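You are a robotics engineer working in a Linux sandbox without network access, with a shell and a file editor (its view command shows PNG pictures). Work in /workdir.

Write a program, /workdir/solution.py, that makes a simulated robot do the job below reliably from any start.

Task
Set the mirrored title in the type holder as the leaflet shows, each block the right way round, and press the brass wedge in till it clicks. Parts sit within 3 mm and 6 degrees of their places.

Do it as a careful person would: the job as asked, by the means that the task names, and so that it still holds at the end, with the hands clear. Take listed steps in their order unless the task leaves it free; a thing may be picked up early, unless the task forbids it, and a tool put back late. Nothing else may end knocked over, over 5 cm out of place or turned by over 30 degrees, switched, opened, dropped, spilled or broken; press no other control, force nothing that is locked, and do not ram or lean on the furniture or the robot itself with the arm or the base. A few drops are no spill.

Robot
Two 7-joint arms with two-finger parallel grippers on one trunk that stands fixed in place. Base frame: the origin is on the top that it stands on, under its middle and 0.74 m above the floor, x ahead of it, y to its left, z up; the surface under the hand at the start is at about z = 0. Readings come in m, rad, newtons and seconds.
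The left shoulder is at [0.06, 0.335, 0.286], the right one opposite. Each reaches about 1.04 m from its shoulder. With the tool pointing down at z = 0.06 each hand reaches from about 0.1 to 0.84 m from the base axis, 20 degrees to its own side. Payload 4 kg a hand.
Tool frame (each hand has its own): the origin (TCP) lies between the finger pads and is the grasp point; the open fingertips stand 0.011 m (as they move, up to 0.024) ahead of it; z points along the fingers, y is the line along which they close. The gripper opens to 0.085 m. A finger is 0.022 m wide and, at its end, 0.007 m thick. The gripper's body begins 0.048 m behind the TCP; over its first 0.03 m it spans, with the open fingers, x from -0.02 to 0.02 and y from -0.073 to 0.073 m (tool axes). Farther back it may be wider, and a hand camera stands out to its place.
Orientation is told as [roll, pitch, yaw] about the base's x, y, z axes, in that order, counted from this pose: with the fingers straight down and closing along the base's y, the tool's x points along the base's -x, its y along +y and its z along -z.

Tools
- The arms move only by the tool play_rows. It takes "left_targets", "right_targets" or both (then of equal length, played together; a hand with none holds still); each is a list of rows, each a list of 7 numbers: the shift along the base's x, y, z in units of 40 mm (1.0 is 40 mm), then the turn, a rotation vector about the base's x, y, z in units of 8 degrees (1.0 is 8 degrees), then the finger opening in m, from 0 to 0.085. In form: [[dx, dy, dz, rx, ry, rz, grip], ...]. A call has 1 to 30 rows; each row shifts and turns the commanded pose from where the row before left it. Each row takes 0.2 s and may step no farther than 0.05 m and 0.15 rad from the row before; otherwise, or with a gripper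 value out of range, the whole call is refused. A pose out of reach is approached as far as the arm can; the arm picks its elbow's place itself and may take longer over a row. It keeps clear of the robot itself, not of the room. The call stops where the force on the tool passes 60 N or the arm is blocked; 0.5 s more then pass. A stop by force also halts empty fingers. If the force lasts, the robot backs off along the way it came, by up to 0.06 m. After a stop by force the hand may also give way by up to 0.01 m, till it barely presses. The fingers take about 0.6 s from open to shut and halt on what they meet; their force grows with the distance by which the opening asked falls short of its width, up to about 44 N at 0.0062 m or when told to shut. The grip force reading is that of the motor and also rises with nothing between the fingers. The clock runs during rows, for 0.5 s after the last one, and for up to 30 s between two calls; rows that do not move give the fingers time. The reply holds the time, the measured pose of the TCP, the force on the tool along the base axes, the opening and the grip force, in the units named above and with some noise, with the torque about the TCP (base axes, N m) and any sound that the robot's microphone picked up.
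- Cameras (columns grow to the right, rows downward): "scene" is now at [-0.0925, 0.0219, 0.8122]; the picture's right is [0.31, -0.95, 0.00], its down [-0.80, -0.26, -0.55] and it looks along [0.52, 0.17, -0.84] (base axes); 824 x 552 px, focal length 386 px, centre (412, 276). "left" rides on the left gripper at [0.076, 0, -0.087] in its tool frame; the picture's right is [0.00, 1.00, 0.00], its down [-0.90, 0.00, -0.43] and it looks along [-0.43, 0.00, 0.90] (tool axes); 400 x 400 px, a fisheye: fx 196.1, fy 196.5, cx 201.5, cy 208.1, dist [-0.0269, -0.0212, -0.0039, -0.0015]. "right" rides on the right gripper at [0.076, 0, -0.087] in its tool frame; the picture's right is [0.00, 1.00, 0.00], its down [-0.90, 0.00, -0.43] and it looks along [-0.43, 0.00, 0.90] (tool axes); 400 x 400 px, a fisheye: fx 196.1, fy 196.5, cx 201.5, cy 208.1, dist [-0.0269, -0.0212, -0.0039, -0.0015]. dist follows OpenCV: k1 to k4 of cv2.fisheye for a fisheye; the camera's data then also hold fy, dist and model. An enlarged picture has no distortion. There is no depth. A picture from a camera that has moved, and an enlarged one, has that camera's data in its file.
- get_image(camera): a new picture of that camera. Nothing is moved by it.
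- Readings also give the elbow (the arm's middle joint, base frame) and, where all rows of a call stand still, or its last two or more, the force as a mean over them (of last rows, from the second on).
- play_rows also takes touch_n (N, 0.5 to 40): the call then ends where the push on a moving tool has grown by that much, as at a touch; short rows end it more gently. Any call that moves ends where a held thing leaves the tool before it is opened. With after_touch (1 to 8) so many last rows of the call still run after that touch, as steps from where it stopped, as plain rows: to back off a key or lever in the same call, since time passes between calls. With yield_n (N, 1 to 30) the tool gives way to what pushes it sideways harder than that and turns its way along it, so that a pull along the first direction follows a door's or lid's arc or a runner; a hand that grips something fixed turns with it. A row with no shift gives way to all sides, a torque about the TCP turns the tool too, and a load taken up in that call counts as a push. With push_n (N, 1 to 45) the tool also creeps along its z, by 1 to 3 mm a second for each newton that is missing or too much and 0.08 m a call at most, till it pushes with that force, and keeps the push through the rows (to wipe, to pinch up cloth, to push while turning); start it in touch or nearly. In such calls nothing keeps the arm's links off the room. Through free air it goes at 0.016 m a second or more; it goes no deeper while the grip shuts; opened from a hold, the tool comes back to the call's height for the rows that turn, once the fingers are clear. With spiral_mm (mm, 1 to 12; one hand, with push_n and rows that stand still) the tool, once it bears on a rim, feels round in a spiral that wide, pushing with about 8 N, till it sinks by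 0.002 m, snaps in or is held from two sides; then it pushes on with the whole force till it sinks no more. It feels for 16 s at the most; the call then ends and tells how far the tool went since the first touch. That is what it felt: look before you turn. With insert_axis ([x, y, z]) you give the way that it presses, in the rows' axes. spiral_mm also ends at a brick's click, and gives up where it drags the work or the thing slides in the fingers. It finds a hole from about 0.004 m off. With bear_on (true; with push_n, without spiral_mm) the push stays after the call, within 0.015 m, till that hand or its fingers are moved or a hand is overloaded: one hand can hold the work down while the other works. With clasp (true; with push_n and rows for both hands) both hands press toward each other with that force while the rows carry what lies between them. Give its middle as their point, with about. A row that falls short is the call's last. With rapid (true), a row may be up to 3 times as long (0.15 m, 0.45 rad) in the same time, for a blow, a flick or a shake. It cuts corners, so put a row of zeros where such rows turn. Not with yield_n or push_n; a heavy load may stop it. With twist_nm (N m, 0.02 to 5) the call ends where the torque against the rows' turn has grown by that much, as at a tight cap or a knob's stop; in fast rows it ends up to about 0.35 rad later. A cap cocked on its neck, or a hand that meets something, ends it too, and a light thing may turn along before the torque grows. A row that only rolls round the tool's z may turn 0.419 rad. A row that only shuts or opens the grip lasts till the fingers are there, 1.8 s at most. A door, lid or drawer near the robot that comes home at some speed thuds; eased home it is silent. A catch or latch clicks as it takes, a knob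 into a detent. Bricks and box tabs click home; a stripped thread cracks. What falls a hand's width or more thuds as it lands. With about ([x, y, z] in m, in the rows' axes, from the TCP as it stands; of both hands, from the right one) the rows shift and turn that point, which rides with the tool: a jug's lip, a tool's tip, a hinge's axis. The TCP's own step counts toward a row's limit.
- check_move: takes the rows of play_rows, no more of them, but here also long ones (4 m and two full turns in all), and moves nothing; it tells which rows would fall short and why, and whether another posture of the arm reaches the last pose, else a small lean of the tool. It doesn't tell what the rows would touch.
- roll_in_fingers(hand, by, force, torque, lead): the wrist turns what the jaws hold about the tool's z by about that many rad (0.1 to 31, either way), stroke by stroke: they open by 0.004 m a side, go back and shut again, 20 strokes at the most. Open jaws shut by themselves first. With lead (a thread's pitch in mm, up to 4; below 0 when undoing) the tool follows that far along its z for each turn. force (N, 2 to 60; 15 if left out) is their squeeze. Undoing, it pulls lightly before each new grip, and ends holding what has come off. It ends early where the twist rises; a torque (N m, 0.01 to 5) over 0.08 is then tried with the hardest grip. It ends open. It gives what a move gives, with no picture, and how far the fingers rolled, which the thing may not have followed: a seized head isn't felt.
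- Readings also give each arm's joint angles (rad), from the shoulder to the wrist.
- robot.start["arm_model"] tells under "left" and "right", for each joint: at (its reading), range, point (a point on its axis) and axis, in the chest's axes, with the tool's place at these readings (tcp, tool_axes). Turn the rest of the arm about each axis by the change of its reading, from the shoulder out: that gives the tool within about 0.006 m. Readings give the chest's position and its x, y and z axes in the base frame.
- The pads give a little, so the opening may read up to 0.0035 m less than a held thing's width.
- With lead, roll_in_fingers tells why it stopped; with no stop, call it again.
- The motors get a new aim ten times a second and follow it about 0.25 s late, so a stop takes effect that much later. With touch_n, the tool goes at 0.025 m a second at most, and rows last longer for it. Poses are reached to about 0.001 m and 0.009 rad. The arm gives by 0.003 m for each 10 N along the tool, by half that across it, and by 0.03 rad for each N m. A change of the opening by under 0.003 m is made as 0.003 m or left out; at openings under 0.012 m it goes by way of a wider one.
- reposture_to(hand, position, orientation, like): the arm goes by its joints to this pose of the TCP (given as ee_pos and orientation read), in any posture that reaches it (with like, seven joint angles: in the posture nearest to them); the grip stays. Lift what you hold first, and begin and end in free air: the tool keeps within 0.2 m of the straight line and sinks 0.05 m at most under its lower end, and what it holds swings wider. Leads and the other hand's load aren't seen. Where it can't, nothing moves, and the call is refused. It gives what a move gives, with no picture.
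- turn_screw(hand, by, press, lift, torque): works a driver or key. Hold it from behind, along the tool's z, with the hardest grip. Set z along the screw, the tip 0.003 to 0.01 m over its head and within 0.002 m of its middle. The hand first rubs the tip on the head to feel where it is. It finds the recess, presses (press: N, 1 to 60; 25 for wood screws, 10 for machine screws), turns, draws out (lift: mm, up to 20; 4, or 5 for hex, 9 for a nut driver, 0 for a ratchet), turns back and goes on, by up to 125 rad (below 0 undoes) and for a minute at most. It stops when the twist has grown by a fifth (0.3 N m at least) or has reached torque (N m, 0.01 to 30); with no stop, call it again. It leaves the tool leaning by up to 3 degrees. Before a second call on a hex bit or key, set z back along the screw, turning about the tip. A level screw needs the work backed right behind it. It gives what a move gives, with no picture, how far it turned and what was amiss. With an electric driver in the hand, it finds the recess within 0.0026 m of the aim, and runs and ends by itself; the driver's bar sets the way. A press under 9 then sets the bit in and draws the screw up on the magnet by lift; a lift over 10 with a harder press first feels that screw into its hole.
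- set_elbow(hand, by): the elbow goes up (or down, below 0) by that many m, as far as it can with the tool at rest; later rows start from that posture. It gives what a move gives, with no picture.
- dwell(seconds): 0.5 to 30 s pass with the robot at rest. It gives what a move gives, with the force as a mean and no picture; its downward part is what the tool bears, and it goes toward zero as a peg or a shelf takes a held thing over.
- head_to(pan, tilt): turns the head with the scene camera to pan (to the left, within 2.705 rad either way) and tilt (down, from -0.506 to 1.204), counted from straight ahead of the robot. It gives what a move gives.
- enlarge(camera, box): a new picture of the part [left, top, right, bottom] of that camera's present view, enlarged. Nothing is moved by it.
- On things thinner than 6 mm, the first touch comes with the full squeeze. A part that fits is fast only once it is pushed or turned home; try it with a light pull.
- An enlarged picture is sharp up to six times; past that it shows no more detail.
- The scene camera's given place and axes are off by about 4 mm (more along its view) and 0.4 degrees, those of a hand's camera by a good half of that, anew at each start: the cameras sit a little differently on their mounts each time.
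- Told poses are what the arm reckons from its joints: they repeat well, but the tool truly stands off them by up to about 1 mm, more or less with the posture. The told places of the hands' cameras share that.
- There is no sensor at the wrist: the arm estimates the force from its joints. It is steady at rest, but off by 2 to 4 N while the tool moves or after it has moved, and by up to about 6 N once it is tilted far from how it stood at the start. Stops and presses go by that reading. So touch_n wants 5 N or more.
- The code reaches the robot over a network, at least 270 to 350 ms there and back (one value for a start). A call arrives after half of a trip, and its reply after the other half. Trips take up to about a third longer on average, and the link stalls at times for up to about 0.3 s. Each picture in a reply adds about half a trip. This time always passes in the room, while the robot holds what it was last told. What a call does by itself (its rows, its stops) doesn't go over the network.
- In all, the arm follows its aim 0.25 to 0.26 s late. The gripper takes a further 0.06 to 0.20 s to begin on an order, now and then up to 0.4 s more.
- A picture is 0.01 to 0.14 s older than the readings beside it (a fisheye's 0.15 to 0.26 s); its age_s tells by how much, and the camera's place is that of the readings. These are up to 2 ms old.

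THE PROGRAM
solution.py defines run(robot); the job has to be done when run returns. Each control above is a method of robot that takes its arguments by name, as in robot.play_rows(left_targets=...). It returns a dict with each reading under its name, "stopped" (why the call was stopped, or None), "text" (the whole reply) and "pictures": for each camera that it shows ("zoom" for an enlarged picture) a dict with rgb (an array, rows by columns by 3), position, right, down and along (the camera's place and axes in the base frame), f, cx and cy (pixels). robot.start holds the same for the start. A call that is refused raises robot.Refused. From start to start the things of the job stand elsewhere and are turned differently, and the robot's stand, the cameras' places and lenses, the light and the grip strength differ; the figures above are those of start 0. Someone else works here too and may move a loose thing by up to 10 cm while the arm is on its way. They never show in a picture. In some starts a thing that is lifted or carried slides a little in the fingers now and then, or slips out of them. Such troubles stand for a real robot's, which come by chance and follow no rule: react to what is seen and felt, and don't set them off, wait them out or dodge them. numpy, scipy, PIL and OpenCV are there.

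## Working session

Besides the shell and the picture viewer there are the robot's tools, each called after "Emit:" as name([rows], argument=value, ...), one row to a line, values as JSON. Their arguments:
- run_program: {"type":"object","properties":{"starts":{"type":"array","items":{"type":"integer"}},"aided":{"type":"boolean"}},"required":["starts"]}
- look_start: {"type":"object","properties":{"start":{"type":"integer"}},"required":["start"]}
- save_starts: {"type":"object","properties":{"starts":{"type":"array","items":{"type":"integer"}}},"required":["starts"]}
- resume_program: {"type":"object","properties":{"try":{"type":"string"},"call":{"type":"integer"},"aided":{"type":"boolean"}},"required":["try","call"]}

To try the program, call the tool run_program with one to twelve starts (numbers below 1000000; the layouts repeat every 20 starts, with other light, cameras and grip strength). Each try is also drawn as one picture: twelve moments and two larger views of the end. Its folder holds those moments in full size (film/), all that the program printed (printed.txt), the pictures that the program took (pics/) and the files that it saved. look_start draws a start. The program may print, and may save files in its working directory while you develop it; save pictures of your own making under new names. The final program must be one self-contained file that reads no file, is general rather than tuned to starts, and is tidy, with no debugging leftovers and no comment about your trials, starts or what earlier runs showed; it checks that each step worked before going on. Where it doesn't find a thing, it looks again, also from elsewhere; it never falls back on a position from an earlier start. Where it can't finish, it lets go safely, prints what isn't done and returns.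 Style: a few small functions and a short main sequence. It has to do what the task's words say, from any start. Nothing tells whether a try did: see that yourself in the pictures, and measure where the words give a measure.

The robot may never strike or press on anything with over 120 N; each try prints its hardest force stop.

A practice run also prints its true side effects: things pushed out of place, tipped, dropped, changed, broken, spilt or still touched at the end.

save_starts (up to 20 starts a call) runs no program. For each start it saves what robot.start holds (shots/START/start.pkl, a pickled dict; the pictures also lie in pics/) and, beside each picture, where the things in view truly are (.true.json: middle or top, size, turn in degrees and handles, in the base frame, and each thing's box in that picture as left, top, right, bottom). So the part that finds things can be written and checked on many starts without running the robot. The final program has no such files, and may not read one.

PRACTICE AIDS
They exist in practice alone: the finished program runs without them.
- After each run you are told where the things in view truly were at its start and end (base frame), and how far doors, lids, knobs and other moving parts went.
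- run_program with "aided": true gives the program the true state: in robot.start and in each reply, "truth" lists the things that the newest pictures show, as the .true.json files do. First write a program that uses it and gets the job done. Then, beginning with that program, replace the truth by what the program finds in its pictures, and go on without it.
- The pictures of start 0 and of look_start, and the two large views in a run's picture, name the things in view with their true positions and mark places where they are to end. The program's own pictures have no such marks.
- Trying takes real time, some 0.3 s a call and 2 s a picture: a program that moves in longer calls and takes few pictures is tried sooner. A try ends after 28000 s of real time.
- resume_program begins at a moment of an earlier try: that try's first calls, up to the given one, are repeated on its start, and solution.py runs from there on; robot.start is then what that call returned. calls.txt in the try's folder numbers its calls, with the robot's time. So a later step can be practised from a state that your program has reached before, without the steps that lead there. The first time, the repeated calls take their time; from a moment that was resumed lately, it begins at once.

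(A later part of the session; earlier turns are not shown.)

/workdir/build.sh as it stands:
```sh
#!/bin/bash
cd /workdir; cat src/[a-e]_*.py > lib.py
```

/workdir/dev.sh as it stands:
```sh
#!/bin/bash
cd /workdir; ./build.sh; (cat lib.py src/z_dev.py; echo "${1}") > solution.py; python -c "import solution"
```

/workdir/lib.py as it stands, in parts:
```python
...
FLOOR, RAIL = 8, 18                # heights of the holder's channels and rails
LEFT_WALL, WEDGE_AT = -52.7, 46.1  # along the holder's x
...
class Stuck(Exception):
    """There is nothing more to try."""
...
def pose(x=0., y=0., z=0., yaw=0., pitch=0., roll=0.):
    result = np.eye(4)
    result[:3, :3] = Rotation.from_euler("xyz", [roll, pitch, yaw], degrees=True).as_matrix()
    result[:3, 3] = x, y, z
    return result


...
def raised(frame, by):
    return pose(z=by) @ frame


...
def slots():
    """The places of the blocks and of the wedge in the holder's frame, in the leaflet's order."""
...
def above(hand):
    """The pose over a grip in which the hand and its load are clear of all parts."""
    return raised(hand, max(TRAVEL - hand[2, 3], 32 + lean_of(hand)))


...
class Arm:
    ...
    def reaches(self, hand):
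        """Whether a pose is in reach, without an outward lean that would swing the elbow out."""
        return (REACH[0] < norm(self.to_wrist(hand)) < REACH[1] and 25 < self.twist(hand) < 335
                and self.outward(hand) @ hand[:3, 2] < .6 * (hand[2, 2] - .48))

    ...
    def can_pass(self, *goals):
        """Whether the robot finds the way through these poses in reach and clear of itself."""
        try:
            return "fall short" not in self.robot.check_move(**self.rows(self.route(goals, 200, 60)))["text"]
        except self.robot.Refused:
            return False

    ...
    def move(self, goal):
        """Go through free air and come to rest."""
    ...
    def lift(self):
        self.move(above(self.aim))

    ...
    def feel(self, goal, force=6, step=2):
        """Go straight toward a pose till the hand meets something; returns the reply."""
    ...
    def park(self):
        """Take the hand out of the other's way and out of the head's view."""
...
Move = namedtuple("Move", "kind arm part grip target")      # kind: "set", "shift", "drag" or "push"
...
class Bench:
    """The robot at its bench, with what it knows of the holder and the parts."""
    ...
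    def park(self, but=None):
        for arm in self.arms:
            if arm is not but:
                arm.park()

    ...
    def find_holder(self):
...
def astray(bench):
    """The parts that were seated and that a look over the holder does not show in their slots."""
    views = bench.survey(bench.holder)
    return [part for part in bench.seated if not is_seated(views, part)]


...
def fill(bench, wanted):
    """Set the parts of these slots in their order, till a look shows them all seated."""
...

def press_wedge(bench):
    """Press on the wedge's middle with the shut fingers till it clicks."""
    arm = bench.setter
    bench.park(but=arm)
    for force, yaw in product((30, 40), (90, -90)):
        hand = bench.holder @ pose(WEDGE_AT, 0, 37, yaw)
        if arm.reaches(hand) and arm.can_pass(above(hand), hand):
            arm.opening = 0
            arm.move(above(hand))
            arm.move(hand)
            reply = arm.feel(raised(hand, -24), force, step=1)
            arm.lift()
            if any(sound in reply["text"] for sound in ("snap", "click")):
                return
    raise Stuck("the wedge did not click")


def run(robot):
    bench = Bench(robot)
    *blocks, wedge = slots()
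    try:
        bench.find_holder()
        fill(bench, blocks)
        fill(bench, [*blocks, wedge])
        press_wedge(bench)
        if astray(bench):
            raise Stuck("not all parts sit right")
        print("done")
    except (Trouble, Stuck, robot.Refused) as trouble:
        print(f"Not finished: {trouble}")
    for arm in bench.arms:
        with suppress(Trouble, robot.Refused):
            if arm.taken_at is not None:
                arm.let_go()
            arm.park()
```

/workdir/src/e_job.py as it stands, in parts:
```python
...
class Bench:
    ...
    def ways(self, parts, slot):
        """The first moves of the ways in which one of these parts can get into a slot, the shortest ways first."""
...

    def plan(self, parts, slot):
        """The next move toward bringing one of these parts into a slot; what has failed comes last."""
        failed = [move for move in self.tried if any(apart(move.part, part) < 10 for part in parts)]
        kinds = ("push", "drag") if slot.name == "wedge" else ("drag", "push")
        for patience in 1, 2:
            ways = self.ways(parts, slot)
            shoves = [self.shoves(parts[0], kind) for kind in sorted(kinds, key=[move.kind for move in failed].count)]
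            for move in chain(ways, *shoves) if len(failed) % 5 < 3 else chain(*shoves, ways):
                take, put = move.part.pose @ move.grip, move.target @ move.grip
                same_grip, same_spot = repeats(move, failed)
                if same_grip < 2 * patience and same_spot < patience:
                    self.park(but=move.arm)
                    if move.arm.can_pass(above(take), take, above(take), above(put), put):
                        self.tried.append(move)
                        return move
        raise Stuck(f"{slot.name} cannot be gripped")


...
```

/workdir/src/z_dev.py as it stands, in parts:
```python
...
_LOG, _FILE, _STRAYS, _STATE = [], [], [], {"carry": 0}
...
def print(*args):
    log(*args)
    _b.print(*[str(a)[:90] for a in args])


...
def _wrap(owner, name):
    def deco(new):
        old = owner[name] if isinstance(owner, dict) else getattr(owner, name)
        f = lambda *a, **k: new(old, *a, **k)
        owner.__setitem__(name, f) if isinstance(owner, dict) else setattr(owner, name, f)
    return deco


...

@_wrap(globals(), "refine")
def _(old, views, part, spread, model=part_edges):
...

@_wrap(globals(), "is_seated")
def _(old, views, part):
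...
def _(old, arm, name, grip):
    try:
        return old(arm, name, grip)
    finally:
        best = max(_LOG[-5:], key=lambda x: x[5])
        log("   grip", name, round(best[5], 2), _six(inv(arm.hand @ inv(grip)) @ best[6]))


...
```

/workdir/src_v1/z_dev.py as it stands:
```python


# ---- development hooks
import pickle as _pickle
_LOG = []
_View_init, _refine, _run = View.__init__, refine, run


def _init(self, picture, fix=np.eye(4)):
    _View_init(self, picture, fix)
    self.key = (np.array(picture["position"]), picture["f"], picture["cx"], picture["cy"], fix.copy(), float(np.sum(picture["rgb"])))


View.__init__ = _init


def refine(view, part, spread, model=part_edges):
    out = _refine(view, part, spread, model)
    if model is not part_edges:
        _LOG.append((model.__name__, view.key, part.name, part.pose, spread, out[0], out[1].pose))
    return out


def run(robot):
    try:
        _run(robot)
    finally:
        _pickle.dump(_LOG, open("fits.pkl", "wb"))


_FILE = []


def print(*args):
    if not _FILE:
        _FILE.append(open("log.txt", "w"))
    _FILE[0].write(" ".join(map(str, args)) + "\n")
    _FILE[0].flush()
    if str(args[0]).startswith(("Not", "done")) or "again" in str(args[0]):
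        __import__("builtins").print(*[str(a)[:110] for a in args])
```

```bash
cd /workdir && python3 - <<'E'
p='src/e_job.py'; s=open(p).read()
i=s.index('def press_wedge'); j=s.index('        print("done")')
s=s[:i]+'''def press_wedge(bench, force):
    """Press on the wedge's middle with the shut fingers; True if it clicks."""
    arm = bench.setter
    bench.park(but=arm)
    for yaw in 90, -90:
        hand = bench.holder @ pose(WEDGE_AT, 0, 37, yaw)
        if arm.reaches(hand) and arm.can_pass(above(hand), hand):
            arm.opening = 0
            arm.move(above(hand))
            arm.move(hand)
            reply = arm.feel(raised(hand, -24), force, step=1)
            arm.lift()
            return any(sound in reply["text"] for sound in ("snap", "click"))
    return False


def lock(bench, wanted):
    """Set the wedge and press it till it clicks, with a look at all parts before each press."""
    for force in 30, 40, 40:
        fill(bench, wanted)
        if press_wedge(bench, force):
            return
    raise Stuck("the wedge did not click")


def run(robot):
    bench = Bench(robot)
    *blocks, wedge = slots()
    try:
        bench.find_holder()
        fill(bench, blocks)
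        lock(bench, [*blocks, wedge])
        if astray(bench):
            raise Stuck("not all parts sit right")
'''+s[j:]
open(p,'w').write(s)
E
./dev.sh 'CHAOS.update(seated=9)'; tail -22 lib.py
```

```text
        if press_wedge(bench, force):
            return
    raise Stuck("the wedge did not click")


def run(robot):
    bench = Bench(robot)
    *blocks, wedge = slots()
    try:
        bench.find_holder()
        fill(bench, blocks)
        lock(bench, [*blocks, wedge])
        if astray(bench):
            raise Stuck("not all parts sit right")
        print("done")
    except (Trouble, Stuck, robot.Refused) as trouble:
        print(f"Not finished: {trouble}")
    for arm in bench.arms:
        with suppress(Trouble, robot.Refused):
            if arm.taken_at is not None:
                arm.let_go()
            arm.park()
```

Emit:
resume_program(try="039_start106", call=237, aided=true)

```text
start 106: the program ran to its end; ended at 1172 s after 249 calls; force stops 0; side effects: none; picture: runs/040_start106/film.png
truly, at the start (base frame, m): type block middle [0.263, 0.105, 0.018], turned 63.0 degrees; type block middle [0.347, 0.124, 0.018], turned -124.0 degrees; type block middle [0.32, 0.206, 0.018], turned -122.0 degrees; type block middle [0.207, 0.137, 0.018], turned -122.0 degrees; type block middle [0.292, 0.156, 0.018], turned -116.0 degrees; type block middle [0.504, 0.19, 0.012], turned 4.0 degrees; type block middle [0.236, 0.187, 0.018], turned 61.0 degrees; type block middle [0.319, 0.073, 0.018], turned -119.0 degrees; type block middle [0.367, -0.024, 0.012], turned 157.0 degrees; locking wedge middle [0.235, 0.056, 0.017], turned -120.0 degrees; leaflet middle [0.582, -0.031, 0.133], turned -135.0 degrees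; type board middle [0.282, 0.138, 0.005], turned -120.0 degrees; leaflet middle [0.278, -0.335, 0.133], turned -135.0 degrees
truly, at the end (base frame, m): type block middle [0.215, -0.05, 0.02], turned -135.0 degrees; type block middle [0.166, -0.099, 0.02], turned -135.0 degrees; type block middle [0.182, -0.083, 0.02], turned -135.0 degrees; type block middle [0.199, -0.066, 0.02], turned -135.0 degrees; type block middle [0.178, -0.009, 0.02], turned -135.0 degrees; type block middle [0.166, -0.021, 0.02], turned -135.0 degrees; type block middle [0.152, -0.035, 0.02], turned -135.0 degrees; type block middle [0.14, -0.047, 0.02], turned 45.0 degrees; type block middle [0.128, -0.06, 0.02], turned -135.0 degrees; locking wedge middle [0.133, -0.093, 0.019], turned 45.0 degrees; leaflet middle [0.278, -0.335, 0.133], turned -135.0 degrees
something is in the way at wedge; trying again
something is in the way at wedge; trying again
something is in the way at wedge; trying again
done
```

```bash
cd /workdir && cut -c1-200 runs/040_start106/log.txt | grep -v "seated [A-Zh]" | head -70
```

```text
   531 calibrate [166.1, -59.9, 0.0, -135.2, -0.1, 0.0] [-0.7, 1.6, 0.6, 0.1, 0.1, -0.4]
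   563 calibrate [165.2, -60.0, 0.0, -135.0, 0.0, -0.0] [-2.3, -0.8, 8.6, -0.0, -0.1, -0.2]
   563 calibrate [166.1, -59.9, 0.0, -135.2, -0.1, 0.0] [0.2, -0.5, -4.0, 0.1, -0.0, 0.2]
   615 PLAN wedge left push 11.4 [125.1, -83.4, 6.5, -45.9, -0.0, -0.0] -> [68.8, -25.2, 6.5, -45.9, -0.0, -0.0] leans 0 0 cpu 5
   638    feel 6 [0.4, -0.7, 11.0] stopped in row 20 (left hand): 
   638 something is in the way at wedge; trying again
   668    seated wedge False [(0.47, [18.0, 0.4, 0.0, -0.8]), (0.68, [-24.0, 1.1, 0.1, -0.8]), (0.49, [24.0, 0.3, 0.0, -1.0])]
   668    lumps wedge [165.0, -124.0] [[123.0, -82.0, 28.0]]
   698    lumps wedge [123.0, -82.0] [[124.0, -83.0, 30.0]]
   698    stray wedge [([122.6, -82.1, 13.6, -45.3, 7.8, -1.1], np.float64(0.85))]
   722 PLAN wedge right drag 11.8 [122.6, -82.1, 13.6, -45.3, 7.8, -1.1] -> [69.5, -29.1, 13.6, -45.3, 7.8, -1.1] leans 0 0 cpu 5
   740    feel 6 [-0.0, -0.2, 5.9] stopped in row 7 (right hand): 
   751    feel 15 [-0.2, 0.0, -0.0] None 
   757    seated wedge False []
   757 PLAN wedge left push 11.8 [122.6, -82.1, 13.6, -45.3, 7.8, -1.1] -> [65.6, -24.5, 13.6, -45.3, 7.8, -1.1] leans 0 0 cpu 7
   787    feel 6 [-0.3, -0.7, 4.0] stopped in row 4 (left hand):  
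   798    feel 15 [8.3, -9.2, 3.0] None 
   800    short left [107.3, -67.7, 106.7, -45.2, -0.1, -0.1] [115.1, -75.2, 110.0, -44.7, -1.5, -0.4]  0.707] left joints allow a turn about the tool's z of: [1.745, -5.76] chest position: [-0.0, 0.0
   827    seated wedge False [(0.18, [19.1, 1.9, 0.8, 0.3]), (0.0, [-24.0, -0.0, 0.0, -0.0]), (0.16, [24.0, 2.0, 0.7, 0.1])]
   827    lumps wedge [107.0, -68.0] [[75.0, -35.0, 28.0]]
   844 PLAN wedge left drag 78.4 [76.0, -32.5, 3.0, -51.3, -0.0, 0.0] -> [37.1, 112.3, 3.0, -51.3, -0.0, 0.0] leans 0 0 cpu 0
   868    feel 6 [0.5, 0.1, 19.7] stopped in row 20 (left hand): 
   868 something is in the way at wedge; trying again
   904    seated wedge False [(0.03, [16.8, 0.0, -0.3, -0.1]), (0.0, [-24.0, 0.2, -0.1, -0.1]), (0.01, [24.0, 0.0, 0.0, -0.0])]
   904    lumps wedge [76.0, -32.0] [[89.0, -55.0, 32.0]]
   904    stray wedge []
   937 PLAN wedge right push 51.9 [76.0, -32.5, 3.0, -51.3, -0.0, 0.0] -> [60.1, -5.9, 3.0, -51.3, -0.0, 0.0] leans 0 0 cpu 0
   948    feel 6 [0.1, -0.4, 12.1] stopped in row 20 (right hand) 
   948 something is in the way at wedge; trying again
   967    seated wedge False [(0.17, [17.2, 2.0, 0.5, 0.3]), (0.0, [-24.0, 0.2, 0.1, -0.1]), (0.17, [24.8, 2.0, 0.7, 0.1])]
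   967    lumps wedge [111.0, -77.0] [[75.0, -36.0, 28.0]]
   996    lumps wedge [75.0, -36.0] [[77.0, -38.0, 28.0]]
   996    stray wedge [([77.5, -37.0, 10.7, -55.5, -14.4, 2.1], np.float64(0.67))]
  1021 PLAN wedge right shift 11.4 [77.5, -37.0, 10.7, -55.5, -14.4, 2.1] -> [265.6, 81.1, 2.8, -90.2, -0.1, -0.0] leans 15 0 cpu 1
  1028    hover [0.3, -0.7, 0.1, 0.0, 0.0, 0.0]
  1034    feel 8 [-0.3, 0.2, -1.2] None 
  1044    feel 6 [0.3, -0.3, 23.5] stopped in row 5 (right hand): 
  1063    elbow out right 156 [264.9, 80.8, 109.8, -1.3, -0.3, -0.2]
  1063    seated wedge False [(0.0, [18.0, 0.0, 0.0, -0.0]), (0.0, [-24.0, -0.0, 0.0, -0.0]), (0.0, [24.0, 0.0, 0.0, -0.0])]
  1063    lumps wedge [265.0, 81.0] [[266.0, 83.0, 23.0]]
  1063    stray wedge [([266.1, 82.1, 5.2, 89.5, -0.0, -0.4], np.float64(0.69))]
  1063 PLAN wedge right set 11.4 [266.1, 82.1, 5.2, 89.5, -0.0, -0.4] -> [133.4, -92.4, 8.0, -45.2, -0.0, -0.1] leans 0 0 cpu 0
  1082    hover [0.1, 0.2, 0.6, 0.0, 0.0, 0.4]
  1088    feel 8 [0.4, 0.1, -0.3] None 
  1096    grip wedge 0.5 [21.0, -0.1, -0.2, -0.1, -0.0, 0.0]
  1102    feel 6 [-0.1, -0.6, 6.8] stopped in row 12 (right hand) 
  1106    seated wedge True [(0.79, [24.0, -0.7, 1.9, -0.0])]
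  1119    seated wedge True [(0.71, [18.0, -0.4, -0.0, -0.3]), (0.53, [-24.0, -0.3, -0.0, -0.0]), (0.55, [24.0, -0.4, -0.0, -0.2])]
  1136    feel 30 [0.1, 0.3, 16.1] stopped in row 19 (right hand) SNAP
  1157    seated wedge True [(0.71, [18.0, -0.8, -0.1, -0.3]), (0.55, [-24.0, -0.7, -0.1, 0.1]), (0.55, [24.0, -0.8, -0.1, -0.3])]
  1157 done
```

View /workdir/runs/040_start106/film.png

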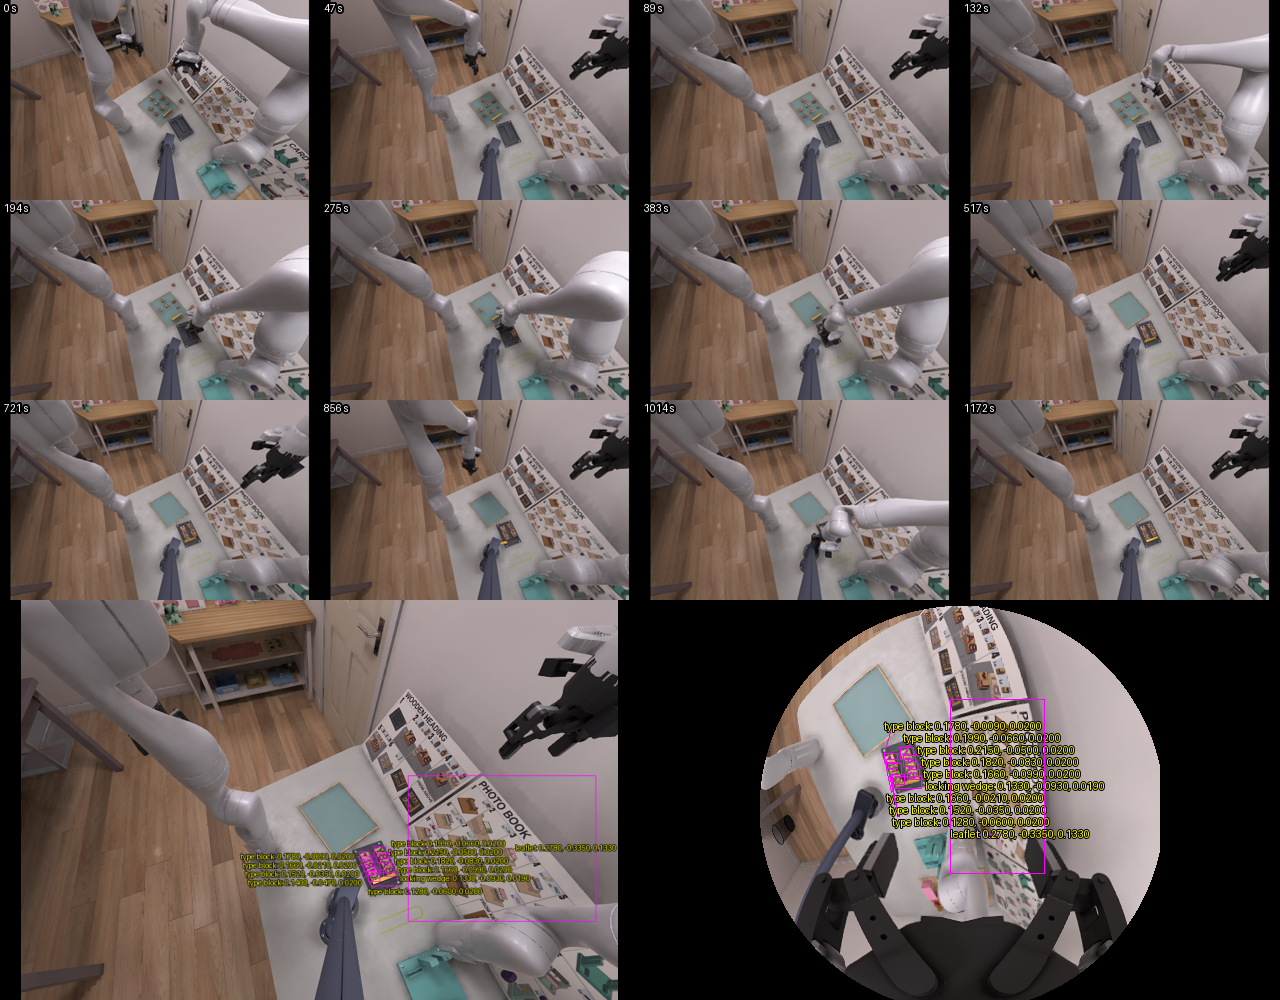

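```bash
cd /workdir && python3 - <<'E'
p='src/e_job.py'; s=open(p).read()
old='''    def plan(self, parts, slot):'''
new='''    def nudges(self, part, slot):
        """The pushes that slide the wedge home if it lies along its groove with one end on a rail."""
        goal = self.holder @ slot.pose
        along, across, _ = (inv(goal) @ part.pose)[:3, 3]
        if part.name == "wedge" and 2 < abs(along) < 35 and abs(across) < 3:
            target = pose(*goal[:3, 0] * -(along + 5 * np.sign(along))) @ part.pose
            for arm, yaw in product(self.arms, (0, 180)):
                hand = goal @ pose(along + 57 * np.sign(along), 0, RAIL - FLOOR + 6, yaw)
                if arm.reaches(hand):
                    yield Move("push", arm, part, inv(part.pose) @ hand, target)

    def plan(self, parts, slot):'''
assert s.count(old)==1; s=s.replace(old,new)
old='ways = self.ways(parts, slot)\n'
assert s.count(old)==1; s=s.replace(old,'ways = chain(self.nudges(parts[0], slot), self.ways(parts, slot))\n')
open(p,'w').write(s)
p='src/z_dev.py'; s=open(p).read()
old=s[s.index('@_wrap(globals(), "refine")'):s.index('@_wrap(globals(), "is_seated")')]
new='''@_wrap(globals(), "locate")
def _(old, view, part, spread, model=part_edges, offsets=((0, 0),)):
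    out = old(view, part, spread, model, offsets)
    if model is not part_edges:
        _LOG.append((model.__name__, view.key, part.name, part.pose, spread, out[0], out[1].pose))
    return out


'''
s=s.replace(old,new).replace('best = max(_LOG[-5:], key=lambda x: x[5])','best = _LOG[-1]')
open(p,'w').write(s)
E
./dev.sh 'CHAOS.update(seated=9)'
```

```text
(no output)
```

Emit:
resume_program(try="039_start106", call=237, aided=true)

```text
start 106: the program ran to its end; ended at 720 s after 79 calls; force stops 0; side effects: none; picture: runs/041_start106/film.png
truly, at the start (base frame, m): type block middle [0.263, 0.105, 0.018], turned 63.0 degrees; type block middle [0.347, 0.124, 0.018], turned -124.0 degrees; type block middle [0.32, 0.206, 0.018], turned -122.0 degrees; type block middle [0.207, 0.137, 0.018], turned -122.0 degrees; type block middle [0.292, 0.156, 0.018], turned -116.0 degrees; type block middle [0.504, 0.19, 0.012], turned 4.0 degrees; type block middle [0.236, 0.187, 0.018], turned 61.0 degrees; type block middle [0.319, 0.073, 0.018], turned -119.0 degrees; type block middle [0.367, -0.024, 0.012], turned 157.0 degrees; locking wedge middle [0.235, 0.056, 0.017], turned -120.0 degrees; leaflet middle [0.582, -0.031, 0.133], turned -135.0 degrees; type board middle [0.282, 0.138, 0.005], turned -120.0 degrees; leaflet middle [0.278, -0.335, 0.133], turned -135.0 degrees
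truly, at the end (base frame, m): type block middle [0.215, -0.05, 0.02], turned -135.0 degrees; type block middle [0.166, -0.099, 0.02], turned -135.0 degrees; type block middle [0.182, -0.083, 0.02], turned -135.0 degrees; type block middle [0.199, -0.066, 0.02], turned -135.0 degrees; type block middle [0.178, -0.009, 0.02], turned -135.0 degrees; type block middle [0.166, -0.021, 0.02], turned -135.0 degrees; type block middle [0.152, -0.035, 0.02], turned -135.0 degrees; type block middle [0.14, -0.047, 0.02], turned 45.0 degrees; type block middle [0.128, -0.06, 0.02], turned -136.0 degrees; locking wedge middle [0.133, -0.093, 0.019], turned -135.0 degrees; leaflet middle [0.278, -0.335, 0.133], turned -135.0 degrees
done
```

```bash
cd /workdir && cut -c1-200 runs/041_start106/log.txt | grep -v "seated [A-Zh]" | head -40
```

```text
   531 calibrate [165.9, -59.9, -0.0, -135.1, 0.0, -0.0] [-0.4, 2.6, 0.3, 0.0, 0.0, -0.2]
   552    elbow out left 150 [165.4, -61.2, 111.4, 24.8, 0.0, 0.3]
   563 calibrate [165.4, -60.0, 0.0, -135.0, 0.0, -0.0] [-2.8, -0.5, 8.5, -0.0, -0.1, -0.1]
   563 calibrate [165.9, -59.9, -0.0, -135.1, 0.0, -0.0] [0.5, -0.2, -4.3, 0.0, -0.1, 0.2]
   595 PLAN wedge right push 12.5 [125.4, -83.5, 6.8, -45.9, -0.0, -0.0] -> [137.4, -95.4, 6.8, -45.9, -0.0, -0.0] leans 0 0 cpu 0
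   616    feel 6 [0.3, 0.1, 0.3] None 
   620    feel 15 [-0.5, 0.4, 0.7] None 
   638    seated wedge True [(1.0, [0.9, -0.9, 1.0, 0.4]), (1.0, [0.3, -0.6, 1.3, 0.4]), (1.0, [0.0, -0.9, 1.5, 0.3])]
   666    seated wedge True [(1.0, [0.6, -0.6, 1.6, 0.3]), (1.0, [0.2, -0.0, 2.1, 0.3]), (1.0, [0.9, -0.4, 0.4, 0.3])]
   684    feel 30 [-0.3, 0.7, 16.1] stopped in row 20 (right hand) SNAP
   704    seated wedge True [(1.0, [0.7, -0.6, 0.6, 0.4]), (1.0, [-0.1, -0.0, 1.1, 0.3]), (1.0, [0.1, -0.4, 0.0, 0.4])]
   704 done
```

```bash
cd /workdir && ./build.sh; awk 'length>120' lib.py; cp lib.py solution.py; cp lib.py keep_v5.py; wc -l solution.py; python3 -m pyflakes solution.py 2>&1 | head
```

```text
1273 solution.py
python3.13: No module named pyflakes
```

Emit:
run_program(starts=[111,113,114,116,118,119,120,121,122,123,124,126])

```text
start 111: the program ran to its end; ended at 650 s after 279 calls; force stops 0; side effects: none; picture: runs/042_start111/film.png
truly, at the start (base frame, m): type block middle [0.28, 0.078, 0.018], turned 56.0 degrees; type block middle [0.38, 0.087, 0.018], turned -33.0 degrees; type block middle [0.356, 0.152, 0.018], turned 175.0 degrees; type block middle [0.228, 0.116, 0.018], turned -129.0 degrees; type block middle [0.316, 0.113, 0.018], turned -151.0 degrees; type block middle [0.356, 0.312, 0.012], turned 36.0 degrees; type block middle [0.274, 0.152, 0.018], turned 108.0 degrees; type block middle [0.331, 0.039, 0.018], turned -126.0 degrees; type block middle [0.466, 0.047, 0.012], turned 109.0 degrees; locking wedge middle [0.246, 0.033, 0.017], turned -127.0 degrees; leaflet middle [0.582, -0.031, 0.133], turned -135.0 degrees; type board middle [0.302, 0.108, 0.005], turned -127.0 degrees; leaflet middle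 [0.278, -0.335, 0.133], turned -135.0 degrees
truly, at the end (base frame, m): type block middle [0.215, -0.05, 0.02], turned -135.0 degrees; type block middle [0.166, -0.099, 0.02], turned -135.0 degrees; type block middle [0.182, -0.083, 0.02], turned -135.0 degrees; type block middle [0.199, -0.066, 0.02], turned -135.0 degrees; type block middle [0.178, -0.009, 0.02], turned -135.0 degrees; type block middle [0.166, -0.022, 0.02], turned -135.0 degrees; type block middle [0.152, -0.035, 0.02], turned -135.0 degrees; type block middle [0.14, -0.047, 0.02], turned 45.0 degrees; type block middle [0.127, -0.06, 0.02], turned -135.0 degrees; locking wedge middle [0.133, -0.093, 0.019], turned -135.0 degrees; leaflet middle [0.278, -0.335, 0.133], turned -135.0 degrees
done

start 113: the program ran to its end; ended at 766 s after 330 calls; force stops 0; side effects: none; picture: runs/042_start113/film.png
truly, at the start (base frame, m): type block middle [0.309, 0.059, 0.018], turned 36.0 degrees; type block middle [0.392, 0.037, 0.018], turned -151.0 degrees; type block middle [0.442, 0.11, 0.018], turned 35.0 degrees; type block middle [0.274, 0.113, 0.018], turned -149.0 degrees; type block middle [0.357, 0.091, 0.018], turned -143.0 degrees; type block middle [0.297, 0.289, 0.012], turned 40.0 degrees; type block middle [0.336, 0.161, 0.018], turned -47.0 degrees; type block middle [0.321, -0.024, 0.018], turned 159.0 degrees; type block middle [0.445, 0.261, 0.012], turned 84.0 degrees; locking wedge middle [0.262, 0.029, 0.017], turned -147.0 degrees; leaflet middle [0.582, -0.031, 0.133], turned -135.0 degrees; type board middle [0.341, 0.08, 0.005], turned -147.0 degrees; leaflet middle [0.278, -0.335, 0.133], turned -135.0 degrees
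truly, at the end (base frame, m): type block middle [0.215, -0.05, 0.02], turned -135.0 degrees; type block middle [0.166, -0.099, 0.02], turned -135.0 degrees; type block middle [0.182, -0.082, 0.02], turned -135.0 degrees; type block middle [0.199, -0.066, 0.02], turned -135.0 degrees; type block middle [0.178, -0.009, 0.02], turned -135.0 degrees; type block middle [0.166, -0.022, 0.02], turned -135.0 degrees; type block middle [0.152, -0.036, 0.02], turned -135.0 degrees; type block middle [0.141, -0.048, 0.02], turned 45.0 degrees; type block middle [0.128, -0.06, 0.02], turned -135.0 degrees; locking wedge middle [0.133, -0.093, 0.019], turned -135.0 degrees; leaflet middle [0.278, -0.335, 0.133], turned -135.0 degrees
stopped in row 6 (right hand): the held thing left the tool; the commanded pose is now the measured one; trying again
stopped in row 13 (right hand): the held thing left the tool; the commanded pose is now the measured one; trying again
stopped in row 14 (right hand): the held thing left the tool; the commanded pose is now the measured one; trying again
done

start 114: the program ran to its end; ended at 563 s after 257 calls; force stops 0; side effects: none; picture: runs/042_start114/film.png
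truly, at the start (base frame, m): type block middle [0.286, 0.111, 0.018], turned 49.0 degrees; type block middle [0.372, 0.109, 0.018], turned -138.0 degrees; type block middle [0.366, 0.195, 0.018], turned -136.0 degrees; type block middle [0.24, 0.155, 0.018], turned -136.0 degrees; type block middle [0.326, 0.153, 0.018], turned -130.0 degrees; type block middle [0.504, 0.201, 0.012], turned -133.0 degrees; type block middle [0.28, 0.197, 0.018], turned 47.0 degrees; type block middle [0.323, 0.07, 0.018], turned -23.0 degrees; type block middle [0.491, 0.098, 0.012], turned 159.0 degrees; locking wedge middle [0.247, 0.07, 0.017], turned -134.0 degrees; leaflet middle [0.582, -0.031, 0.133], turned -135.0 degrees; type board middle [0.312, 0.138, 0.005], turned -134.0 degrees; leaflet middle [0.278, -0.335, 0.133], turned -135.0 degrees
truly, at the end (base frame, m): type block middle [0.215, -0.05, 0.02], turned -135.0 degrees; type block middle [0.166, -0.099, 0.02], turned -135.0 degrees; type block middle [0.182, -0.083, 0.02], turned -135.0 degrees; type block middle [0.199, -0.066, 0.02], turned -135.0 degrees; type block middle [0.178, -0.009, 0.02], turned -135.0 degrees; type block middle [0.166, -0.022, 0.02], turned -135.0 degrees; type block middle [0.152, -0.036, 0.02], turned -135.0 degrees; type block middle [0.14, -0.047, 0.02], turned -135.0 degrees; type block middle [0.127, -0.06, 0.02], turned -135.0 degrees; locking wedge middle [0.133, -0.093, 0.019], turned 45.0 degrees; leaflet middle [0.278, -0.335, 0.133], turned -135.0 degrees
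wedge is no longer where it was; trying again
done

start 116: the program ran to its end; ended at 657 s after 280 calls; force stops 0; side effects: none; picture: runs/042_start116/film.png
truly, at the start (base frame, m): type block middle [0.268, 0.124, 0.018], turned 51.0 degrees; type block middle [0.335, 0.114, 0.018], turned -145.0 degrees; type block middle [0.34, 0.2, 0.018], turned -143.0 degrees; type block middle [0.21, 0.178, 0.018], turned -143.0 degrees; type block middle [0.295, 0.164, 0.018], turned -137.0 degrees; type block middle [0.415, 0.304, 0.012], turned -13.0 degrees; type block middle [0.255, 0.214, 0.018], turned 40.0 degrees; type block middle [0.29, 0.078, 0.018], turned -140.0 degrees; type block middle [0.55, 0.143, 0.012], turned -171.0 degrees; locking wedge middle [0.206, 0.093, 0.017], turned -141.0 degrees; leaflet middle [0.582, -0.031, 0.133], turned -135.0 degrees; type board middle [0.279, 0.151, 0.005], turned -141.0 degrees; leaflet middle [0.278, -0.335, 0.133], turned -135.0 degrees
truly, at the end (base frame, m): type block middle [0.215, -0.05, 0.02], turned -135.0 degrees; type block middle [0.199, -0.066, 0.02], turned -135.0 degrees; type block middle [0.182, -0.083, 0.02], turned -135.0 degrees; type block middle [0.166, -0.099, 0.02], turned -135.0 degrees; type block middle [0.178, -0.009, 0.02], turned -135.0 degrees; type block middle [0.166, -0.022, 0.02], turned -135.0 degrees; type block middle [0.152, -0.036, 0.02], turned -135.0 degrees; type block middle [0.141, -0.047, 0.02], turned 45.0 degrees; type block middle [0.128, -0.06, 0.02], turned -135.0 degrees; locking wedge middle [0.133, -0.093, 0.019], turned -135.0 degrees; leaflet middle [0.278, -0.335, 0.133], turned -135.0 degrees
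done

start 118: the program ran to its end; ended at 550 s after 249 calls; force stops 0; side effects: none; picture: runs/042_start118/film.png
truly, at the start (base frame, m): type block middle [0.257, 0.142, 0.018], turned 139.0 degrees; type block middle [0.383, 0.082, 0.012], turned 70.0 degrees; type block middle [0.357, 0.235, 0.018], turned -136.0 degrees; type block middle [0.233, 0.177, 0.018], turned 28.0 degrees; type block middle [0.343, 0.134, 0.018], turned 61.0 degrees; type block middle [0.311, 0.28, 0.018], turned -138.0 degrees; type block middle [0.271, 0.238, 0.018], turned 47.0 degrees; type block middle [0.309, 0.065, 0.018], turned 117.0 degrees; type block middle [0.478, 0.09, 0.012], turned -165.0 degrees; locking wedge middle [0.237, 0.112, 0.017], turned -134.0 degrees; leaflet middle [0.582, -0.031, 0.133], turned -135.0 degrees; type board middle [0.303, 0.179, 0.005], turned -134.0 degrees; leaflet middle [0.278, -0.335, 0.133], turned -135.0 degrees
truly, at the end (base frame, m): type block middle [0.215, -0.05, 0.02], turned -135.0 degrees; type block middle [0.165, -0.099, 0.02], turned -135.0 degrees; type block middle [0.182, -0.083, 0.02], turned -135.0 degrees; type block middle [0.199, -0.066, 0.02], turned -135.0 degrees; type block middle [0.179, -0.01, 0.02], turned -135.0 degrees; type block middle [0.166, -0.022, 0.02], turned -135.0 degrees; type block middle [0.152, -0.035, 0.02], turned -135.0 degrees; type block middle [0.14, -0.047, 0.02], turned 45.0 degrees; type block middle [0.128, -0.06, 0.02], turned -135.0 degrees; locking wedge middle [0.133, -0.093, 0.019], turned -135.0 degrees; leaflet middle [0.278, -0.335, 0.133], turned -135.0 degrees
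done

start 119: the program ran to its end; ended at 605 s after 268 calls; force stops 0; side effects: none; picture: runs/042_start119/film.png
truly, at the start (base frame, m): type block middle [0.264, 0.104, 0.018], turned 57.0 degrees; type block middle [0.35, 0.112, 0.018], turned -130.0 degrees; type block middle [0.333, 0.197, 0.018], turned -128.0 degrees; type block middle [0.213, 0.142, 0.018], turned -128.0 degrees; type block middle [0.299, 0.15, 0.018], turned -122.0 degrees; type block middle [0.421, 0.278, 0.012], turned 139.0 degrees; type block middle [0.247, 0.189, 0.018], turned 55.0 degrees; type block middle [0.306, 0.042, 0.018], turned -132.0 degrees; type block middle [0.516, 0.127, 0.012], turned 118.0 degrees; locking wedge middle [0.231, 0.059, 0.017], turned -126.0 degrees; leaflet middle [0.587, -0.015, 0.133], turned -135.0 degrees; type board middle [0.287, 0.134, 0.005], turned -126.0 degrees; leaflet middle [0.278, -0.335, 0.133], turned -135.0 degrees
truly, at the end (base frame, m): type block middle [0.215, -0.05, 0.02], turned -135.0 degrees; type block middle [0.166, -0.1, 0.02], turned -135.0 degrees; type block middle [0.182, -0.083, 0.02], turned -135.0 degrees; type block middle [0.199, -0.066, 0.02], turned -135.0 degrees; type block middle [0.178, -0.01, 0.02], turned -135.0 degrees; type block middle [0.166, -0.022, 0.02], turned -135.0 degrees; type block middle [0.152, -0.035, 0.02], turned -135.0 degrees; type block middle [0.141, -0.047, 0.02], turned 45.0 degrees; type block middle [0.128, -0.06, 0.02], turned -135.0 degrees; locking wedge middle [0.133, -0.093, 0.019], turned -135.0 degrees; leaflet middle [0.278, -0.335, 0.133], turned -135.0 degrees
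done

start 120: the program ran to its end; ended at 737 s after 316 calls; force stops 0; side effects: none; picture: runs/042_start120/film.png
truly, at the start (base frame, m): type block middle [0.311, 0.137, 0.018], turned 61.0 degrees; type block middle [0.408, 0.153, 0.018], turned -106.0 degrees; type block middle [0.372, 0.236, 0.018], turned -124.0 degrees; type block middle [0.276, 0.182, 0.018], turned -138.0 degrees; type block middle [0.342, 0.186, 0.018], turned -118.0 degrees; type block middle [0.487, 0.279, 0.012], turned -104.0 degrees; type block middle [0.29, 0.236, 0.018], turned -128.0 degrees; type block middle [0.366, 0.103, 0.018], turned -121.0 degrees; type block middle [0.546, 0.24, 0.012], turned 86.0 degrees; locking wedge middle [0.282, 0.089, 0.017], turned -122.0 degrees; leaflet middle [0.618, 0.004, 0.133], turned -135.0 degrees; type board middle [0.331, 0.169, 0.005], turned -122.0 degrees; leaflet middle [0.314, -0.3, 0.133], turned -135.0 degrees
truly, at the end (base frame, m): type block middle [0.25, -0.015, 0.02], turned -135.0 degrees; type block middle [0.201, -0.065, 0.02], turned -135.0 degrees; type block middle [0.218, -0.048, 0.02], turned -135.0 degrees; type block middle [0.235, -0.031, 0.02], turned -135.0 degrees; type block middle [0.214, 0.026, 0.02], turned -135.0 degrees; type block middle [0.201, 0.013, 0.02], turned -135.0 degrees; type block middle [0.188, 0.0, 0.02], turned -135.0 degrees; type block middle [0.176, -0.012, 0.02], turned 45.0 degrees; type block middle [0.163, -0.024, 0.02], turned -135.0 degrees; locking wedge middle [0.168, -0.058, 0.019], turned -135.0 degrees; leaflet middle [0.314, -0.3, 0.133], turned -135.0 degrees
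G is no longer where it was; trying again
done

start 121: the program ran to its end; ended at 484 s after 223 calls; force stops 0; side effects: none; picture: runs/042_start121/film.png
truly, at the start (base frame, m): type block middle [0.293, 0.079, 0.018], turned 122.0 degrees; type block middle [0.403, 0.064, 0.018], turned 77.0 degrees; type block middle [0.375, 0.145, 0.018], turned -138.0 degrees; type block middle [0.218, 0.109, 0.018], turned -54.0 degrees; type block middle [0.334, 0.105, 0.018], turned -132.0 degrees; type block middle [0.31, 0.288, 0.012], turned 123.0 degrees; type block middle [0.298, 0.166, 0.018], turned 149.0 degrees; type block middle [0.336, 0.019, 0.018], turned -135.0 degrees; type block middle [0.49, 0.226, 0.012], turned 110.0 degrees; locking wedge middle [0.251, 0.027, 0.017], turned -136.0 degrees; leaflet middle [0.585, -0.014, 0.133], turned -136.0 degrees; type board middle [0.319, 0.092, 0.005], turned -136.0 degrees; leaflet middle [0.278, -0.335, 0.133], turned -135.0 degrees
truly, at the end (base frame, m): type block middle [0.215, -0.051, 0.02], turned -135.0 degrees; type block middle [0.166, -0.099, 0.02], turned -135.0 degrees; type block middle [0.183, -0.083, 0.02], turned -135.0 degrees; type block middle [0.199, -0.067, 0.02], turned -135.0 degrees; type block middle [0.178, -0.009, 0.02], turned -135.0 degrees; type block middle [0.166, -0.022, 0.02], turned -135.0 degrees; type block middle [0.152, -0.036, 0.02], turned -135.0 degrees; type block middle [0.141, -0.047, 0.02], turned 45.0 degrees; type block middle [0.128, -0.06, 0.02], turned -135.0 degrees; locking wedge middle [0.133, -0.093, 0.019], turned -135.0 degrees; leaflet middle [0.278, -0.335, 0.133], turned -135.0 degrees
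done

start 122: the program ran to its end; ended at 595 s after 262 calls; force stops 0; side effects: none; picture: runs/042_start122/film.png
truly, at the start (base frame, m): type block middle [0.34, 0.146, 0.018], turned 21.0 degrees; type block middle [0.444, 0.158, 0.018], turned -7.0 degrees; type block middle [0.45, 0.229, 0.018], turned -142.0 degrees; type block middle [0.32, 0.203, 0.018], turned -142.0 degrees; type block middle [0.406, 0.191, 0.018], turned -136.0 degrees; type block middle [0.313, 0.372, 0.012], turned -112.0 degrees; type block middle [0.365, 0.24, 0.018], turned 41.0 degrees; type block middle [0.403, 0.105, 0.018], turned -139.0 degrees; type block middle [0.561, 0.135, 0.012], turned 141.0 degrees; locking wedge middle [0.319, 0.118, 0.017], turned -140.0 degrees; leaflet middle [0.349, -0.264, 0.133], turned -135.0 degrees; leaflet middle [0.653, 0.04, 0.133], turned -135.0 degrees; type board middle [0.391, 0.178, 0.005], turned -140.0 degrees; tie ribbon middle [0.119, -0.113, 0.001]
truly, at the end (base frame, m): type block middle [0.286, 0.02, 0.02], turned -135.0 degrees; type block middle [0.237, -0.029, 0.02], turned -135.0 degrees; type block middle [0.253, -0.012, 0.02], turned -135.0 degrees; type block middle [0.27, 0.004, 0.02], turned -135.0 degrees; type block middle [0.249, 0.061, 0.02], turned -135.0 degrees; type block middle [0.237, 0.049, 0.02], turned -135.0 degrees; type block middle [0.223, 0.035, 0.02], turned -135.0 degrees; type block middle [0.211, 0.024, 0.02], turned -135.0 degrees; type block middle [0.198, 0.011, 0.02], turned -135.0 degrees; locking wedge middle [0.204, -0.023, 0.019], turned -135.0 degrees; leaflet middle [0.349, -0.264, 0.133], turned -135.0 degrees
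done

start 123: the program ran to its end; ended at 703 s after 304 calls; force stops 0; side effects: none; picture: runs/042_start123/film.png
truly, at the start (base frame, m): type block middle [0.355, 0.055, 0.018], turned 47.0 degrees; type block middle [0.442, 0.049, 0.018], turned -140.0 degrees; type block middle [0.439, 0.135, 0.018], turned -138.0 degrees; type block middle [0.28, 0.096, 0.018], turned 138.0 degrees; type block middle [0.397, 0.095, 0.018], turned -132.0 degrees; type block middle [0.266, 0.358, 0.012], turned -121.0 degrees; type block middle [0.353, 0.141, 0.018], turned 45.0 degrees; type block middle [0.4, 0.009, 0.018], turned -135.0 degrees; type block middle [0.464, 0.253, 0.012], turned -148.0 degrees; locking wedge middle [0.315, 0.016, 0.017], turned -136.0 degrees; leaflet middle [0.582, -0.031, 0.133], turned -135.0 degrees; type board middle [0.383, 0.081, 0.005], turned -136.0 degrees; leaflet middle [0.278, -0.335, 0.133], turned -135.0 degrees
truly, at the end (base frame, m): type block middle [0.215, -0.05, 0.02], turned -135.0 degrees; type block middle [0.166, -0.099, 0.02], turned -135.0 degrees; type block middle [0.182, -0.082, 0.02], turned -135.0 degrees; type block middle [0.199, -0.066, 0.02], turned -135.0 degrees; type block middle [0.178, -0.009, 0.02], turned -135.0 degrees; type block middle [0.166, -0.022, 0.02], turned -135.0 degrees; type block middle [0.152, -0.036, 0.02], turned -136.0 degrees; type block middle [0.14, -0.047, 0.02], turned 44.0 degrees; type block middle [0.127, -0.06, 0.02], turned -136.0 degrees; locking wedge middle [0.133, -0.093, 0.019], turned -135.0 degrees; leaflet middle [0.278, -0.335, 0.133], turned -135.0 degrees
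done

start 124: the program ran to its end; ended at 779 s after 331 calls; force stops 0; side effects: none; picture: runs/042_start124/film.png
truly, at the start (base frame, m): type block middle [0.37, 0.076, 0.018], turned 27.0 degrees; type block middle [0.47, 0.086, 0.018], turned -138.0 degrees; type block middle [0.465, 0.172, 0.018], turned -136.0 degrees; type block middle [0.338, 0.134, 0.018], turned -136.0 degrees; type block middle [0.407, 0.141, 0.018], turned 47.0 degrees; type block middle [0.372, 0.285, 0.012], turned -39.0 degrees; type block middle [0.378, 0.199, 0.018], turned -78.0 degrees; type block middle [0.429, 0.044, 0.018], turned -133.0 degrees; type block middle [0.55, 0.226, 0.012], turned 169.0 degrees; locking wedge middle [0.344, 0.049, 0.017], turned -134.0 degrees; leaflet middle [0.618, 0.004, 0.133], turned -135.0 degrees; type board middle [0.41, 0.116, 0.005], turned -134.0 degrees; leaflet middle [0.314, -0.3, 0.133], turned -135.0 degrees; tie ribbon middle [0.084, -0.148, 0.001]
truly, at the end (base frame, m): type block middle [0.251, -0.015, 0.02], turned -135.0 degrees; type block middle [0.201, -0.064, 0.02], turned -135.0 degrees; type block middle [0.218, -0.048, 0.02], turned -135.0 degrees; type block middle [0.235, -0.031, 0.02], turned -135.0 degrees; type block middle [0.213, 0.026, 0.02], turned -135.0 degrees; type block middle [0.201, 0.013, 0.02], turned -135.0 degrees; type block middle [0.187, 0.0, 0.02], turned -135.0 degrees; type block middle [0.176, -0.012, 0.02], turned 45.0 degrees; type block middle [0.163, -0.024, 0.02], turned -135.0 degrees; locking wedge middle [0.168, -0.058, 0.019], turned -135.0 degrees; leaflet middle [0.314, -0.3, 0.133], turned -135.0 degrees
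stopped in row 6 (right hand): the held thing left the tool; the commanded pose is now the measured one; trying again
R is no longer where it was; trying again
done

start 126: the program ran to its end; ended at 527 s after 242 calls; force stops 0; side effects: none; picture: runs/042_start126/film.png
truly, at the start (base frame, m): type block middle [0.263, 0.105, 0.018], turned 63.0 degrees; type block middle [0.347, 0.124, 0.018], turned -124.0 degrees; type block middle [0.32, 0.206, 0.018], turned -122.0 degrees; type block middle [0.207, 0.137, 0.018], turned -122.0 degrees; type block middle [0.292, 0.156, 0.018], turned -116.0 degrees; type block middle [0.504, 0.19, 0.012], turned 4.0 degrees; type block middle [0.236, 0.187, 0.018], turned 61.0 degrees; type block middle [0.319, 0.073, 0.018], turned -119.0 degrees; type block middle [0.367, -0.024, 0.012], turned 157.0 degrees; locking wedge middle [0.235, 0.056, 0.017], turned -120.0 degrees; leaflet middle [0.582, -0.031, 0.133], turned -135.0 degrees; leaflet middle [0.278, -0.335, 0.133], turned -135.0 degrees; type board middle [0.282, 0.138, 0.005], turned -120.0 degrees
truly, at the end (base frame, m): type block middle [0.215, -0.05, 0.02], turned -135.0 degrees; type block middle [0.166, -0.099, 0.02], turned -135.0 degrees; type block middle [0.182, -0.083, 0.02], turned -135.0 degrees; type block middle [0.199, -0.066, 0.02], turned -135.0 degrees; type block middle [0.178, -0.009, 0.02], turned -135.0 degrees; type block middle [0.166, -0.022, 0.02], turned -135.0 degrees; type block middle [0.152, -0.036, 0.02], turned -135.0 degrees; type block middle [0.141, -0.047, 0.02], turned 45.0 degrees; type block middle [0.127, -0.06, 0.02], turned -135.0 degrees; locking wedge middle [0.133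, -0.093, 0.019], turned -135.0 degrees; leaflet middle [0.278, -0.335, 0.133], turned -135.0 degrees
done
```

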